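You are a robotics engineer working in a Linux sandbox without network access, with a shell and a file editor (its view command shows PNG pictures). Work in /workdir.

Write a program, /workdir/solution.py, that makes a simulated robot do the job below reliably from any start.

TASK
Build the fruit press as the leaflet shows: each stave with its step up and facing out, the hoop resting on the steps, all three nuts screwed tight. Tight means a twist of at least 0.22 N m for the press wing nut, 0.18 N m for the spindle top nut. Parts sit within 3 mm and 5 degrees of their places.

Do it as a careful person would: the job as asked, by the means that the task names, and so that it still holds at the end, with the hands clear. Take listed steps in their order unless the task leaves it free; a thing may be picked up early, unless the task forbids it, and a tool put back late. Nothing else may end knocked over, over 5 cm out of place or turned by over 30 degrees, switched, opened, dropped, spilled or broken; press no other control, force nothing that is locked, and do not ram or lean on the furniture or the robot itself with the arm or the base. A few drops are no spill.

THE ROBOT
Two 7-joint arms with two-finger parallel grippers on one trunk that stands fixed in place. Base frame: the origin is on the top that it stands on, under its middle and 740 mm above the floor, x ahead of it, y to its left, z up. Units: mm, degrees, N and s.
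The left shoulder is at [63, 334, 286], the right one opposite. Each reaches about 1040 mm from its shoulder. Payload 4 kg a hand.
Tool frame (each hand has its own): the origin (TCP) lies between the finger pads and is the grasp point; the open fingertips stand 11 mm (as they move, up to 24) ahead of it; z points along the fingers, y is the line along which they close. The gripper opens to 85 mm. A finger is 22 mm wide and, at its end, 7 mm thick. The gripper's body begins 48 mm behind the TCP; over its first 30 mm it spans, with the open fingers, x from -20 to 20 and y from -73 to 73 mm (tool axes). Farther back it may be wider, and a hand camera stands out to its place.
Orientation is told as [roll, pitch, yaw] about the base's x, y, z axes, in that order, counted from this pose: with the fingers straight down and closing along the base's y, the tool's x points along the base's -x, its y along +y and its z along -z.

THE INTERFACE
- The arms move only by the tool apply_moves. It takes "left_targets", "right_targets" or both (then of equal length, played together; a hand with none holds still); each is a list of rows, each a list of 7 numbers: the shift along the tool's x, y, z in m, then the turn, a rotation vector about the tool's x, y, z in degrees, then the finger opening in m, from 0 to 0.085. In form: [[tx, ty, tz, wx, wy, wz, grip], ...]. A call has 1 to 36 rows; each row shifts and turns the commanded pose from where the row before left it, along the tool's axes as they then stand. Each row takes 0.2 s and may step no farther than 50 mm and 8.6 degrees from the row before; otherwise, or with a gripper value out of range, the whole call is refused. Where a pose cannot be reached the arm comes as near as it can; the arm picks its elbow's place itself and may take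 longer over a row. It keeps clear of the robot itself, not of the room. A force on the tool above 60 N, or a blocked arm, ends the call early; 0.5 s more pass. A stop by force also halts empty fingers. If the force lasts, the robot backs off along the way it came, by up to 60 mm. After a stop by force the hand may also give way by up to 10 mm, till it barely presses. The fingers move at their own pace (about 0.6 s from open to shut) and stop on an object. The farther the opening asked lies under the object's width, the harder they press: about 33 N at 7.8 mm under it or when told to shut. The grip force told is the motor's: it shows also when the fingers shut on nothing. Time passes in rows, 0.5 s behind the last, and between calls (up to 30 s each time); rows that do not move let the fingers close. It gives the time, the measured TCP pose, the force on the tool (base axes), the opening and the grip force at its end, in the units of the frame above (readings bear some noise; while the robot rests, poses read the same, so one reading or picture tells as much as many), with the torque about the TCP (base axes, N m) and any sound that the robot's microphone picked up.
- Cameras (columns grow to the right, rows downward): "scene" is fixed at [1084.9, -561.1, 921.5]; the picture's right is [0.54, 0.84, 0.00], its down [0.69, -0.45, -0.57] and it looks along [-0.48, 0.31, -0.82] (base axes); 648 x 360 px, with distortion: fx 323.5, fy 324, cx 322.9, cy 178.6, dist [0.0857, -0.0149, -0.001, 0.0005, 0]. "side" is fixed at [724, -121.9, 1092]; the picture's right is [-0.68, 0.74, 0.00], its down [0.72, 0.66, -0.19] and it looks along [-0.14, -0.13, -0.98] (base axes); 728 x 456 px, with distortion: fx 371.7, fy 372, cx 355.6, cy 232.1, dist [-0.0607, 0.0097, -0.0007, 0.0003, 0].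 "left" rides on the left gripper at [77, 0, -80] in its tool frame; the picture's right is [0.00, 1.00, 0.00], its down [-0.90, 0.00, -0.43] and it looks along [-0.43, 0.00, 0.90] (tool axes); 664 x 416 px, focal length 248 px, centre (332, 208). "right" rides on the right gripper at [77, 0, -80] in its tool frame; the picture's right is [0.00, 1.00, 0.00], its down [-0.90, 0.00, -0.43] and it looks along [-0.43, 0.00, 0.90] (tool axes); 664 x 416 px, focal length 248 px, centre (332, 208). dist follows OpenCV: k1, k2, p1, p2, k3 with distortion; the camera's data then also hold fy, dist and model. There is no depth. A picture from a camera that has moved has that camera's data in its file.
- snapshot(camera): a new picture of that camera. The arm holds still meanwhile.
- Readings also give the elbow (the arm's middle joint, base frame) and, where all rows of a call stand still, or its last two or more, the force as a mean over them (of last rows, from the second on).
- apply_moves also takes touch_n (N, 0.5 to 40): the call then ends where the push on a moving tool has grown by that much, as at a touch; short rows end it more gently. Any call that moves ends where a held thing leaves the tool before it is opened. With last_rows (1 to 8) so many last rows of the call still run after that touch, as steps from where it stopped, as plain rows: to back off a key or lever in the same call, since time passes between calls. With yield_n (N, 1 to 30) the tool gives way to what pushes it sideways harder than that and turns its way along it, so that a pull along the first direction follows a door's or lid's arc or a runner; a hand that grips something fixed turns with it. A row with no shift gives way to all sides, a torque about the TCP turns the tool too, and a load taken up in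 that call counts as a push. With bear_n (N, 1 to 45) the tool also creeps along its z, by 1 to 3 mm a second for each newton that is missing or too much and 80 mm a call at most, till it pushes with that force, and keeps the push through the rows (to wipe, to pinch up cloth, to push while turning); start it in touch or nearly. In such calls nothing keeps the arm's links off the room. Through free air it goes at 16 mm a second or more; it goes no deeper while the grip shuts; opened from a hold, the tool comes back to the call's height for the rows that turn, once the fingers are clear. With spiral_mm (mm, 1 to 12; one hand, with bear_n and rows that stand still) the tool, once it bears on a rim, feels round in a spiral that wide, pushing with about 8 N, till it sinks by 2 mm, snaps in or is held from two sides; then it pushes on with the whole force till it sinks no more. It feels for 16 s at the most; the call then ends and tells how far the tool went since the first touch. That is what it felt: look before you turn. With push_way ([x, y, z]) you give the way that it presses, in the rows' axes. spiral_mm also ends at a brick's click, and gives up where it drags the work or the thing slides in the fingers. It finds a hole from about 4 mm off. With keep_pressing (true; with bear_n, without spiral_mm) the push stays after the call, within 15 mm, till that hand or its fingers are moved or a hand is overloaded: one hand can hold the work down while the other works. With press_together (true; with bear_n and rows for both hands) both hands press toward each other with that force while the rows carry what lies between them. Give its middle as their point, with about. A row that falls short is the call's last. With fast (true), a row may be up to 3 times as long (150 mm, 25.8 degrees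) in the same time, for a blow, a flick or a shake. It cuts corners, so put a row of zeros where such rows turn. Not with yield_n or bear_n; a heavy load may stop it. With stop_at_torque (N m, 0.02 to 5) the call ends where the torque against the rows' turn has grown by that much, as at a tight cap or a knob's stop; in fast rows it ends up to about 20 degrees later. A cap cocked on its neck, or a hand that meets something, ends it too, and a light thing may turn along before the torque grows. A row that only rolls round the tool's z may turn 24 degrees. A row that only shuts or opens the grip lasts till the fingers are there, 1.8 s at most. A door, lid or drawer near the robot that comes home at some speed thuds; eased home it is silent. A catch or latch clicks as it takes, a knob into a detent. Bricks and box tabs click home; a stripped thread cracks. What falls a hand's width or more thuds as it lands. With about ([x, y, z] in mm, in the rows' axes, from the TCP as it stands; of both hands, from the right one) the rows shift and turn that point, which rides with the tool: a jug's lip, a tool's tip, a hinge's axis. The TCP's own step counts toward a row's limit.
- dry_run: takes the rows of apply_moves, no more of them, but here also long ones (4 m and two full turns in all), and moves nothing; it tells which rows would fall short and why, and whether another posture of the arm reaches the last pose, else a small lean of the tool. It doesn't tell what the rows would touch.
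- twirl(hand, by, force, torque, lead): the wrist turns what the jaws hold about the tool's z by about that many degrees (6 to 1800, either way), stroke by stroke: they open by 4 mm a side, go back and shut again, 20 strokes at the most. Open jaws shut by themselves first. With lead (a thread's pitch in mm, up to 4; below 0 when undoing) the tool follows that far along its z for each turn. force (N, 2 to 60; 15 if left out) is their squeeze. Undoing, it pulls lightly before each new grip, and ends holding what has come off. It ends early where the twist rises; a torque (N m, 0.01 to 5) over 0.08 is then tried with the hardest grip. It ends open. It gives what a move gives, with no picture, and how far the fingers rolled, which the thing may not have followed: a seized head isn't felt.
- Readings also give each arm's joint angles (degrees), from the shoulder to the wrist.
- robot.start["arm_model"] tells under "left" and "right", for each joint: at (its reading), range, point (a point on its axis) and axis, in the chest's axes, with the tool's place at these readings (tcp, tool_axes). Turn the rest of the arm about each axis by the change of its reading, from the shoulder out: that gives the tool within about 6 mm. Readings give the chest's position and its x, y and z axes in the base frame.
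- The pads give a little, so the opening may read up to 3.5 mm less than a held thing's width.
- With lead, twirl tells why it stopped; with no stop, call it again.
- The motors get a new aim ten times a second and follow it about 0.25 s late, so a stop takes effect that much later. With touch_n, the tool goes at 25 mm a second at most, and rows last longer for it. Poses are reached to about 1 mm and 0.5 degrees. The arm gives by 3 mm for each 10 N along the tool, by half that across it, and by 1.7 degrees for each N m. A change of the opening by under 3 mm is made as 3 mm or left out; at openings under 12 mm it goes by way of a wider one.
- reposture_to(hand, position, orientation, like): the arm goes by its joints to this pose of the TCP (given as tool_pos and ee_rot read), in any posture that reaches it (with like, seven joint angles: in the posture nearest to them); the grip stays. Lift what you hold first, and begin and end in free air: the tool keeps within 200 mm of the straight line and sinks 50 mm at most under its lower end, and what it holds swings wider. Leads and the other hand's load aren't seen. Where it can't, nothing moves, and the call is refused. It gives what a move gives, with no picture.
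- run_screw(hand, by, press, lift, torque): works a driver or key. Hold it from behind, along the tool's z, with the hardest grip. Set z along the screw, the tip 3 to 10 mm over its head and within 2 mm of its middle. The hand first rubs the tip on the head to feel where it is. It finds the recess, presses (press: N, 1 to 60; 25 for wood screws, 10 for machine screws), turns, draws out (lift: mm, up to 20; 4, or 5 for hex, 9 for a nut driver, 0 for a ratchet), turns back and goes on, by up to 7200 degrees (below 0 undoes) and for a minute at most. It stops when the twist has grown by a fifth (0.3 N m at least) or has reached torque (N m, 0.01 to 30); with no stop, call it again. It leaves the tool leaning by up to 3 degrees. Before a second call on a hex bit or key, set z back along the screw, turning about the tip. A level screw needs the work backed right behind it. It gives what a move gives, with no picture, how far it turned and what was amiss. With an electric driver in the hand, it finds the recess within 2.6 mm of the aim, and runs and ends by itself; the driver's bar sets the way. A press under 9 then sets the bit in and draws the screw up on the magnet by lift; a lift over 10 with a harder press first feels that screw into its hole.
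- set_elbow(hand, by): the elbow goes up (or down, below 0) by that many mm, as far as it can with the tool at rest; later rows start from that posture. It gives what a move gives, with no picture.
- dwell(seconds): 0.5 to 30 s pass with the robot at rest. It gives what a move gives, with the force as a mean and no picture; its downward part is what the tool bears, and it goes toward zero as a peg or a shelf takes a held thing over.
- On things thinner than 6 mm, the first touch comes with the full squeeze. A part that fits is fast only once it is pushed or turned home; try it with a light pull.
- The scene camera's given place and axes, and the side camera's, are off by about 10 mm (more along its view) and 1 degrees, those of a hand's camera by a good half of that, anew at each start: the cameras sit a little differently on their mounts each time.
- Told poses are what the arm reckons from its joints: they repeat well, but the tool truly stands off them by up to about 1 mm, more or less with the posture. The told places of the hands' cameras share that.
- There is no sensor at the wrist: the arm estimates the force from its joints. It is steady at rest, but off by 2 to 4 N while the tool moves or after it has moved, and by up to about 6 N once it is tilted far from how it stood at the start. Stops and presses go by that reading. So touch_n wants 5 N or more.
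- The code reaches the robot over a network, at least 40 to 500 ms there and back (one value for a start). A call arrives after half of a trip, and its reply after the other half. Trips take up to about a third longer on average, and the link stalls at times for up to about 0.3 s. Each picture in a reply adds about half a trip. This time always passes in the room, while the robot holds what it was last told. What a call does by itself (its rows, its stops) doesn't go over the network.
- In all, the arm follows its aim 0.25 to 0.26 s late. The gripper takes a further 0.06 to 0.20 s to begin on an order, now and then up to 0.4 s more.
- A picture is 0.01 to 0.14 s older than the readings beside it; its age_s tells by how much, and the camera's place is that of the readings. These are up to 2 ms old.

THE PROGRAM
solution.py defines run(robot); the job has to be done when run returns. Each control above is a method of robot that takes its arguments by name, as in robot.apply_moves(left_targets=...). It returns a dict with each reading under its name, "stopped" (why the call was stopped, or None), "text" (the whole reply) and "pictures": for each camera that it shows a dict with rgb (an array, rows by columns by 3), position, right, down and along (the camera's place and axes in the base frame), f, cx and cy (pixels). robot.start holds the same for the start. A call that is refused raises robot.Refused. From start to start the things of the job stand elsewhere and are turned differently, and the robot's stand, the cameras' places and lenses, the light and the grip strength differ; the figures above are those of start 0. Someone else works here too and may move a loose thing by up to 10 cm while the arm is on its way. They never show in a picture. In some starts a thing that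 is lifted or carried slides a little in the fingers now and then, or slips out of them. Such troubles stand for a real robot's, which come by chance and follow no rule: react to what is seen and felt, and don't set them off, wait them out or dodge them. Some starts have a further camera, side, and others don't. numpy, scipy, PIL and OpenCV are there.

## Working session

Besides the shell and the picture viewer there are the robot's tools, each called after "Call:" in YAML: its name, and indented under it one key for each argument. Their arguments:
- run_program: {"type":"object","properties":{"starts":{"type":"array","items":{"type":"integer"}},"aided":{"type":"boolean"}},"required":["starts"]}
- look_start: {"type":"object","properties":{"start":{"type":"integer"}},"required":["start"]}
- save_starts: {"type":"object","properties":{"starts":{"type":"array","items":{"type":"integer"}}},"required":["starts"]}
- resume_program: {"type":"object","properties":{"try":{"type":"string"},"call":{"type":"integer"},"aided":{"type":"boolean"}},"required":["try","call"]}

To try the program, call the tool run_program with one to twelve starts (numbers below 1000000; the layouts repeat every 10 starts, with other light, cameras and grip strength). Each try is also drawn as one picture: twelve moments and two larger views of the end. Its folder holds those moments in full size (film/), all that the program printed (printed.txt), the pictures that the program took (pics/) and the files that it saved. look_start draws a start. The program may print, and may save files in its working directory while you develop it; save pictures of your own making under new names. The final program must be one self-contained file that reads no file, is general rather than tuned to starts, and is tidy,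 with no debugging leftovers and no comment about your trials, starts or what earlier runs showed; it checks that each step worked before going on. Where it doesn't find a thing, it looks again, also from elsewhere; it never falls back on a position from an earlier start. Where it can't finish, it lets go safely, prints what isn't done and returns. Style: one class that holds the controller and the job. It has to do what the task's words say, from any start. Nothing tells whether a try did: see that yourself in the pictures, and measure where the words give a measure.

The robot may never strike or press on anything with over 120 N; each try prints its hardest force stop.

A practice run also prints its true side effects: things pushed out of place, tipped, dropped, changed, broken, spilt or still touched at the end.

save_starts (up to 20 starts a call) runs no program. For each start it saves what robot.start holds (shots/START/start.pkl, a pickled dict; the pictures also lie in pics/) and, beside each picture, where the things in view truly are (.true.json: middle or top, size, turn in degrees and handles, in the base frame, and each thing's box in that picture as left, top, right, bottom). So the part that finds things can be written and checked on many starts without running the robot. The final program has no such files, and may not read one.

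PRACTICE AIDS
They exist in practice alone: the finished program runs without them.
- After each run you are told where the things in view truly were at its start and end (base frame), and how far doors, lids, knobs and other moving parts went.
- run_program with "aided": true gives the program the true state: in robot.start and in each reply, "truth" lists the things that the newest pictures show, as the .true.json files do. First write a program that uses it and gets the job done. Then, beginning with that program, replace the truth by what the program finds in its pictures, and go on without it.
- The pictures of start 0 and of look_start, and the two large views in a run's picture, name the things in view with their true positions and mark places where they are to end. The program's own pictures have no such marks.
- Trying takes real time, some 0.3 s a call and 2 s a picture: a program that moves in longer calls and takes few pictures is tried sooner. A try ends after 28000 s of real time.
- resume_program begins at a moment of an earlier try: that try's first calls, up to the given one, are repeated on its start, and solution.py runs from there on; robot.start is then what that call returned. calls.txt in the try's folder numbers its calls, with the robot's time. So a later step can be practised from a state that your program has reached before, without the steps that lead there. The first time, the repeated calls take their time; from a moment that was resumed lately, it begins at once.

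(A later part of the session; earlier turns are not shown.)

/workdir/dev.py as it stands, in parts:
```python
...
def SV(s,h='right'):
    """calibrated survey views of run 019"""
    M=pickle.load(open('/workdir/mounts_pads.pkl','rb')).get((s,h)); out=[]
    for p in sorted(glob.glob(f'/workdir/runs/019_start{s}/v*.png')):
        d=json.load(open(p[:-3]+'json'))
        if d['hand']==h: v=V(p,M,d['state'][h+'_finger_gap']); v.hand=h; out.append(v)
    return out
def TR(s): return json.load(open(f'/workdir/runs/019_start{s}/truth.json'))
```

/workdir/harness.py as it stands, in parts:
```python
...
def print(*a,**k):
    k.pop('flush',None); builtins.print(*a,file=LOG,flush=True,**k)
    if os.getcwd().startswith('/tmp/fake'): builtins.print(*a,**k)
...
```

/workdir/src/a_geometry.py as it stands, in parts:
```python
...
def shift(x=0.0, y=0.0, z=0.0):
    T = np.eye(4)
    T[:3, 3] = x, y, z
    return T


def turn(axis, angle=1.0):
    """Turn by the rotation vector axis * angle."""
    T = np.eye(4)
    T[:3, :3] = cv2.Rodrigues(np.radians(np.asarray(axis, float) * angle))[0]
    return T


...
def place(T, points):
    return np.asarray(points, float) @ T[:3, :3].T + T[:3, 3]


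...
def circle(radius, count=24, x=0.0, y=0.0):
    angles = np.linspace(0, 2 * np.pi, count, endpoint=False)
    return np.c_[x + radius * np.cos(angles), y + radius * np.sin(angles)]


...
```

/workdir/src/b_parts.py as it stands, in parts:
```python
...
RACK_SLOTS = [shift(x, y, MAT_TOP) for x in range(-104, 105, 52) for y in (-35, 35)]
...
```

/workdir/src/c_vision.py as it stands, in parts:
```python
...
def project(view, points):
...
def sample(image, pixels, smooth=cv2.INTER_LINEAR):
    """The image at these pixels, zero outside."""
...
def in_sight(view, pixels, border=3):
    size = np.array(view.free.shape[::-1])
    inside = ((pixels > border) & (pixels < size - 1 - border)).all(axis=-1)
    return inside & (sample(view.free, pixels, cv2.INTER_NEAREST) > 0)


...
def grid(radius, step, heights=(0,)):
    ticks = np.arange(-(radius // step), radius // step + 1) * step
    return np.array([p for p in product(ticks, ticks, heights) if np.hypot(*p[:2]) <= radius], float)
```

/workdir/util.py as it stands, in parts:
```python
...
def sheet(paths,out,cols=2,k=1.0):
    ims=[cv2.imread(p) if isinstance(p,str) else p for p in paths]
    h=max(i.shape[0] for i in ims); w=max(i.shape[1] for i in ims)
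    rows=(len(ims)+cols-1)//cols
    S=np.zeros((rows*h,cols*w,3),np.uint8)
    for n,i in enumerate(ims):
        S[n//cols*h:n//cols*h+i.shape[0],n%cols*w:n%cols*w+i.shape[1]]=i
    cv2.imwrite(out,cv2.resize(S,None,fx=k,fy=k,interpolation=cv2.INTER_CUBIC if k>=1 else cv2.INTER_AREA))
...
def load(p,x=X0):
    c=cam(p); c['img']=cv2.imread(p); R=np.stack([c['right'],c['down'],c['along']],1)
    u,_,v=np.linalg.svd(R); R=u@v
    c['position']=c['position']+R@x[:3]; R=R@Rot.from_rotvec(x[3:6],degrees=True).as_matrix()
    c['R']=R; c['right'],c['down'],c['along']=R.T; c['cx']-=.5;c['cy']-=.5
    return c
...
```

View /workdir/v/a.png

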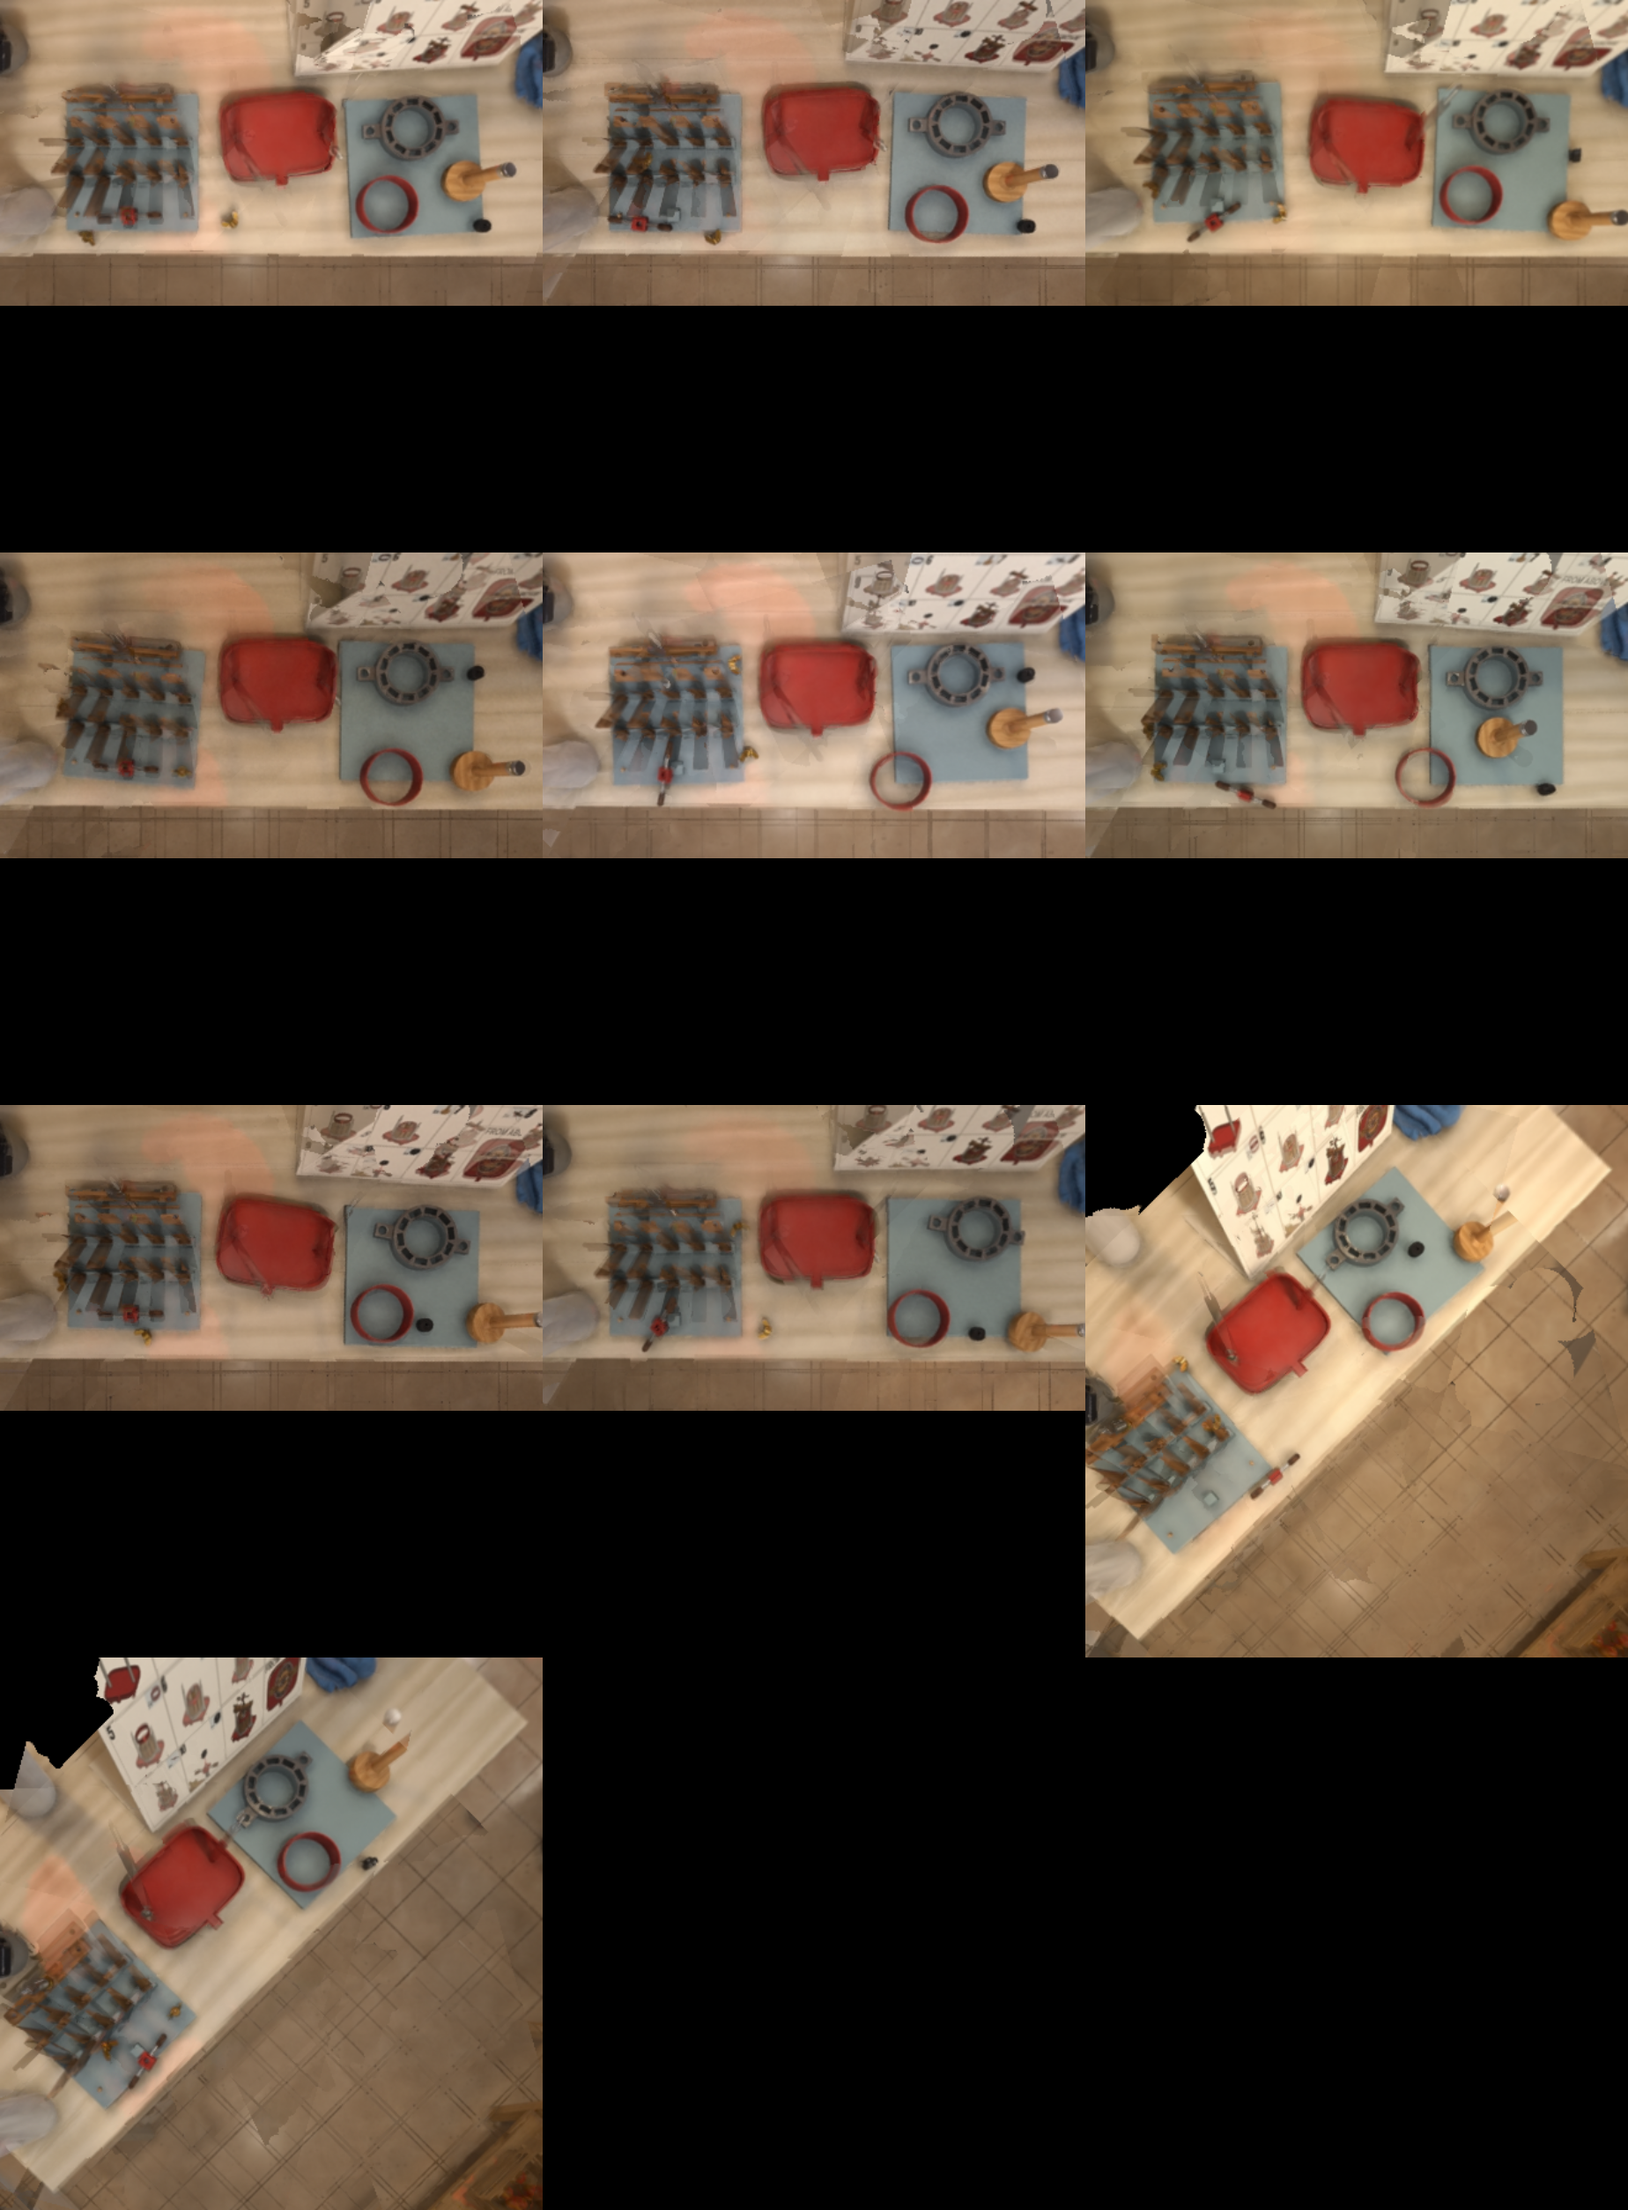

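```bash
cd /workdir && cat > t17.py <<'EOF'
from dev import *
import warnings; warnings.simplefilter('ignore')
SH={k:f() for k,f in dict(base=make_base,ring=make_ring,stave=make_stave,hoop=make_hoop,plunger=make_plunger,beam=make_beam,bar=make_bar,rack=make_rack).items()}
def world(s):
    T=TR(s); at=lambda t,z=0:shift(*t['centre'][:2],z)@turn(Z,t['yaw']); out={}
    for t in T:
        n=t['name']; z=t['foot_top_z'][0]
        if 'base' in n: out['base']=at(t)@shift(0,10.5)
        for k in ('ring','hoop','plunger','bar'):
            if k in n.split(): out[k]=at(t,z); out[k+'_tilt']=t['tilt']
        if 'beam' in n: out['beam']=at(t,53.6); out['rack']=at(t)@shift(0,-107)
    return out
if __name__=='__main__':
  rows={}
  for (s,h) in pickle.load(open('mounts_pads.pkl','rb')):
    w=world(s); vs=SV(s,h)
    pts={'pan':place(w['base'],grid(55,10,[30])),'plunger':place(w['plunger'],np.c_[circle(27),np.full(24,15)]),'ring':place(w['ring'],np.c_[circle(59.5),np.full(24,15)]),
         'hoop':place(w['hoop'],np.c_[circle(54),np.full(24,15)]),'stave':np.concatenate([place(w['rack']@T,[(0,0,z) for z in (30,50,70,85)]) for T in RACK_SLOTS]),
         'beam':place(w['beam'],[(x,0,8) for x in (-70,-60,-50,50,60,70)]),'collar':place(w['beam'],[(0,0,20)]),'mat':place(w['rack'],[(x,-90,8) for x in range(-120,121,20)]),
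         'table':place(w['rack'],[(x,y,0) for x in range(100,260,20) for y in range(180,400,40)]),'leaflet':place(w['rack']@shift(546,187)@turn(X,-30),[(x,0,z) for x in range(-150,151,20) for z in range(40,270,20)])}
    for k,P in pts.items():
        c=np.concatenate([sample(v.rgb,project(v,P))[in_sight(v,project(v,P))] for v in vs]).astype(float)+3
        if len(c): rows.setdefault(k,[]).append(np.percentile(np.c_[np.log(c[:,0]/c[:,1]),np.log(c[:,1]/c[:,2]),c.mean(1)],(20,50,80),axis=0))
  for k,r in rows.items():
    r=np.array(r); print(f'{k:8s}',*[f'{n} p20 {r[:,0,i].min():6.2f} med {r[:,1,i].min():6.2f}..{r[:,1,i].max():6.2f} p80 {r[:,2,i].max():6.2f} |' for i,n in enumerate(('R/G','G/B','V'))])
  print(np.array(rows['table'])[:,1]); print(np.array(rows['leaflet'])[:,1]-np.array(rows['table'])[:,1])
EOF
time python t17.py; python - <<'EOF'
from dev import *
ims=[]
for s in (21,24,26):
    vs=SV(s)
    for i in (7,8,9): ims.append(vs[i].rgb[:,:,::-1])
sheet(ims,'v/a.png',3)
EOF
```

```text
pan      R/G p20   0.39 med   0.94..  1.14 p80   1.26 | G/B p20   0.08 med   0.14..  0.29 p80   0.36 | V p20  66.00 med  71.67..115.00 p80 155.67 |
plunger  R/G p20   0.29 med   0.32..  0.49 p80   0.54 | G/B p20   0.43 med   0.45..  0.58 p80   0.68 | V p20  79.53 med  99.67..148.83 p80 158.80 |
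ring     R/G p20   0.02 med   0.04..  0.17 p80   0.21 | G/B p20   0.02 med   0.03..  0.15 p80   0.18 | V p20  59.33 med  71.83..122.83 p80 162.33 |
hoop     R/G p20   0.41 med   0.56..  1.03 p80   1.12 | G/B p20   0.06 med   0.10..  0.25 p80   0.34 | V p20  40.33 med  50.00.. 83.67 p80 104.53 |
stave    R/G p20   0.33 med   0.36..  0.56 p80   0.62 | G/B p20   0.40 med   0.45..  0.67 p80   0.75 | V p20  41.67 med  51.67.. 79.33 p80  95.00 |
beam     R/G p20   0.33 med   0.38..  0.57 p80   0.61 | G/B p20   0.35 med   0.42..  0.56 p80   0.67 | V p20  58.67 med  76.00..138.50 p80 154.40 |
collar   R/G p20   0.03 med   0.06..  0.29 p80   0.37 | G/B p20   0.02 med   0.04..  0.23 p80   0.33 | V p20  42.00 med  82.67..151.00 p80 207.73 |
mat      R/G p20  -0.09 med  -0.06..  0.14 p80   0.42 | G/B p20  -0.03 med  -0.02..  0.11 p80   0.47 | V p20  55.60 med  97.00..154.67 p80 177.07 |
table    R/G p20   0.13 med   0.15..  0.30 p80   0.38 | G/B p20   0.16 med   0.17..  0.30 p80   0.32 | V p20 123.33 med 135.83..204.33 p80 211.00 |
leaflet  R/G p20   0.04 med   0.04..  0.21 p80   0.29 | G/B p20   0.06 med   0.07..  0.17 p80   0.24 | V p20  88.67 med 116.83..220.00 p80 237.33 |
[[  0.24   0.23 172.67]
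 [  0.21   0.2  174.67]
 [  0.24   0.2  158.  ]
 [  0.21   0.17 204.33]
 [  0.2    0.28 156.33]
 [  0.28   0.3  135.83]
 [  0.25   0.29 146.  ]
 [  0.24   0.18 179.67]
 [  0.23   0.24 163.83]
 [  0.18   0.22 150.33]
 [  0.17   0.25 171.  ]
 [  0.15   0.23 161.67]
 [  0.27   0.25 144.67]
 [  0.3    0.29 166.33]
 [  0.23   0.25 145.  ]
 [  0.16   0.21 151.  ]
 [  0.16   0.23 151.33]]
[[ -0.15  -0.11  35.67]
 [ -0.12  -0.1   33.67]
 [ -0.14  -0.1   11.  ]
 [ -0.11  -0.09  -2.67]
 [ -0.11  -0.13  54.67]
 [ -0.16  -0.16   0.17]
 [ -0.11  -0.14 -29.17]
 [ -0.17  -0.11  12.67]
 [ -0.18  -0.14  21.83]
 [ -0.14  -0.12  25.33]
 [ -0.08  -0.1   49.  ]
 [ -0.07  -0.09  43.  ]
 [ -0.15  -0.13  32.33]
 [ -0.09  -0.12  33.67]
 [ -0.13  -0.13  25.33]
 [ -0.09  -0.11  36.  ]
 [ -0.09  -0.11  28.67]]
real	0m3.938s
user	0m3.533s
sys	0m0.285s
```

View /workdir/v/a.png

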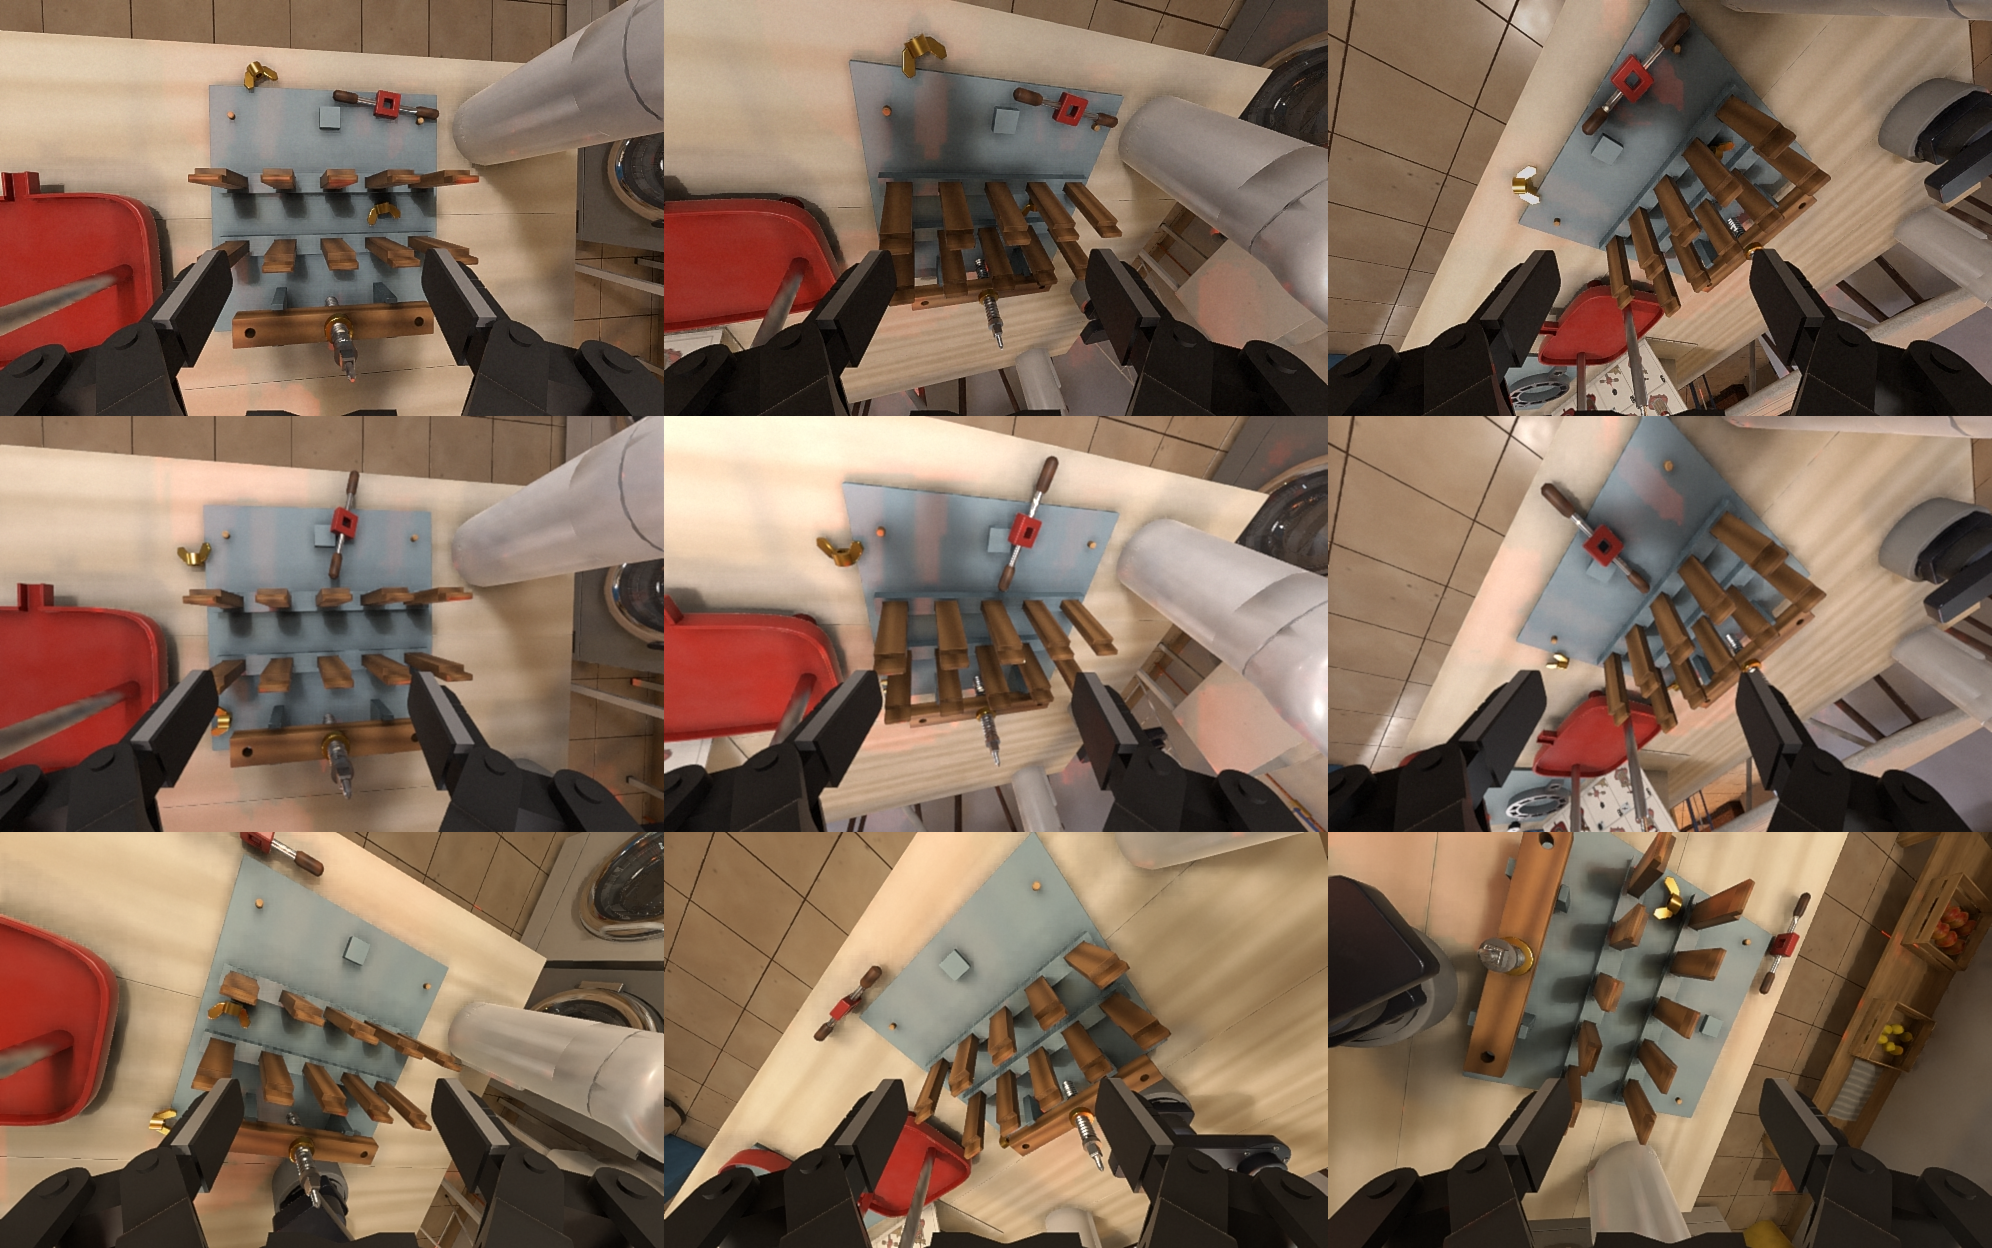

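```bash
cd /workdir && cat > t18.py <<'EOF'
from t17 import *
COLOURS = {
    "red": ((0.3, 3), (-0.5, 0.25), (-3, 1)),
    "oak": ((0.07, 0.45), (0.16, 0.55), (-1.7, 0.3)),
    "brass": ((-0.3, 0.45), (0.52, 4), (-2, 1)),
    "blue": ((-0.5, -0.1), (-0.45, -0.1), (-1.2, 0.05)),
    "iron": ((-0.24, 0), (-0.28, -0.03), (-2.5, -0.45)),
    "black": ((-0.6, 0.1), (-0.6, 0.1), (-5, -1.1)),
    "white": ((-0.25, -0.05), (-0.25, -0.05), (-0.2, 1))}
def shades(rgb):
    return np.log(rgb + np.float32(4)) @ np.array([(1, 0, 1 / 3), (-1, 1, 1 / 3), (0, -1, 1 / 3)], np.float32)
def table_shade(views):
    points=grid(330,15)+(330,0,0)
    seen=np.concatenate([shades(sample(v.rgb,px))[in_sight(v,px)] for v in views for px in [project(v,points)]])
    return np.median(seen[seen[:,2]>np.median(seen[:,2])-.15],axis=0)
def colour_map(view, colour):
    low, high = np.array(COLOURS[colour], np.float32).T
    s = shades(cv2.GaussianBlur(view.rgb,(0,0),.7)) - view.table
    return np.clip(np.minimum(s - low, high - s).min(axis=2) / 0.06 + 0.5, 0, 1)
if __name__=='__main__':
    pal=dict(red=(0,0,255),oak=(0,90,160),brass=(0,255,255),blue=(255,120,0),iron=(0,200,0),black=(255,0,255),white=(255,255,255))
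    ims=[]
    for s in range(20,30):
        vs=SV(s); t=table_shade([vs[i] for i in (0,1,2,3,4,6)]); print(s,t,[table_shade([v]) -t for v in vs[2:4]])
        for i in ((0,) if s not in (26,29) else (2,))+((7,) if s in (21,24) else ()):
            v=vs[i]; v.table=t; im=v.rgb[:,:,::-1]*.35
            for c,p in pal.items(): m=(colour_map(v,c)*v.free)[...,None]; im=im*(1-m)+m*np.array(p)
            ims.append(im.astype('u1')[:300])
    sheet(ims,'v/a.png',3)
EOF
time python t18.py
```

```text
20 [0.18 0.22 5.08] [array([-0.  , -0.  ,  0.02], dtype=float32), array([-0.  , -0.  ,  0.04], dtype=float32)]
21 [0.18 0.2  5.03] [array([ 0.  ,  0.  , -0.04], dtype=float32), array([-0.  , -0.  ,  0.06], dtype=float32)]
22 [0.17 0.27 5.01] [array([-0.  ,  0.  ,  0.05], dtype=float32), array([-0.  ,  0.  , -0.05], dtype=float32)]
23 [0.2  0.27 4.86] [array([-0.  ,  0.  , -0.01], dtype=float32), array([-0.  , -0.  , -0.01], dtype=float32)]
24 [0.17 0.18 5.13] [array([-0.  , -0.  ,  0.07], dtype=float32), array([-0.  , -0.  , -0.06], dtype=float32)]
25 [0.15 0.23 5.02] [array([-0.  , -0.  ,  0.06], dtype=float32), array([-0.  , -0.  , -0.05], dtype=float32)]
26 [0.15 0.24 5.14] [array([ 0.01,  0.01, -0.15], dtype=float32), array([-0.01, -0.01,  0.02], dtype=float32)]
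27 [0.19 0.25 4.86] [array([-0.  , -0.  , -0.05], dtype=float32), array([-0.  , -0.  ,  0.05], dtype=float32)]
28 [0.17 0.23 4.92] [array([-0.  ,  0.  ,  0.01], dtype=float32), array([-0.  , -0.  ,  0.02], dtype=float32)]
29 [0.14 0.19 4.92] [array([ 0.02,  0.01, -0.11], dtype=float32), array([-0.01, -0.01,  0.06], dtype=float32)]
real	0m6.079s
user	0m4.631s
sys	0m0.484s
```

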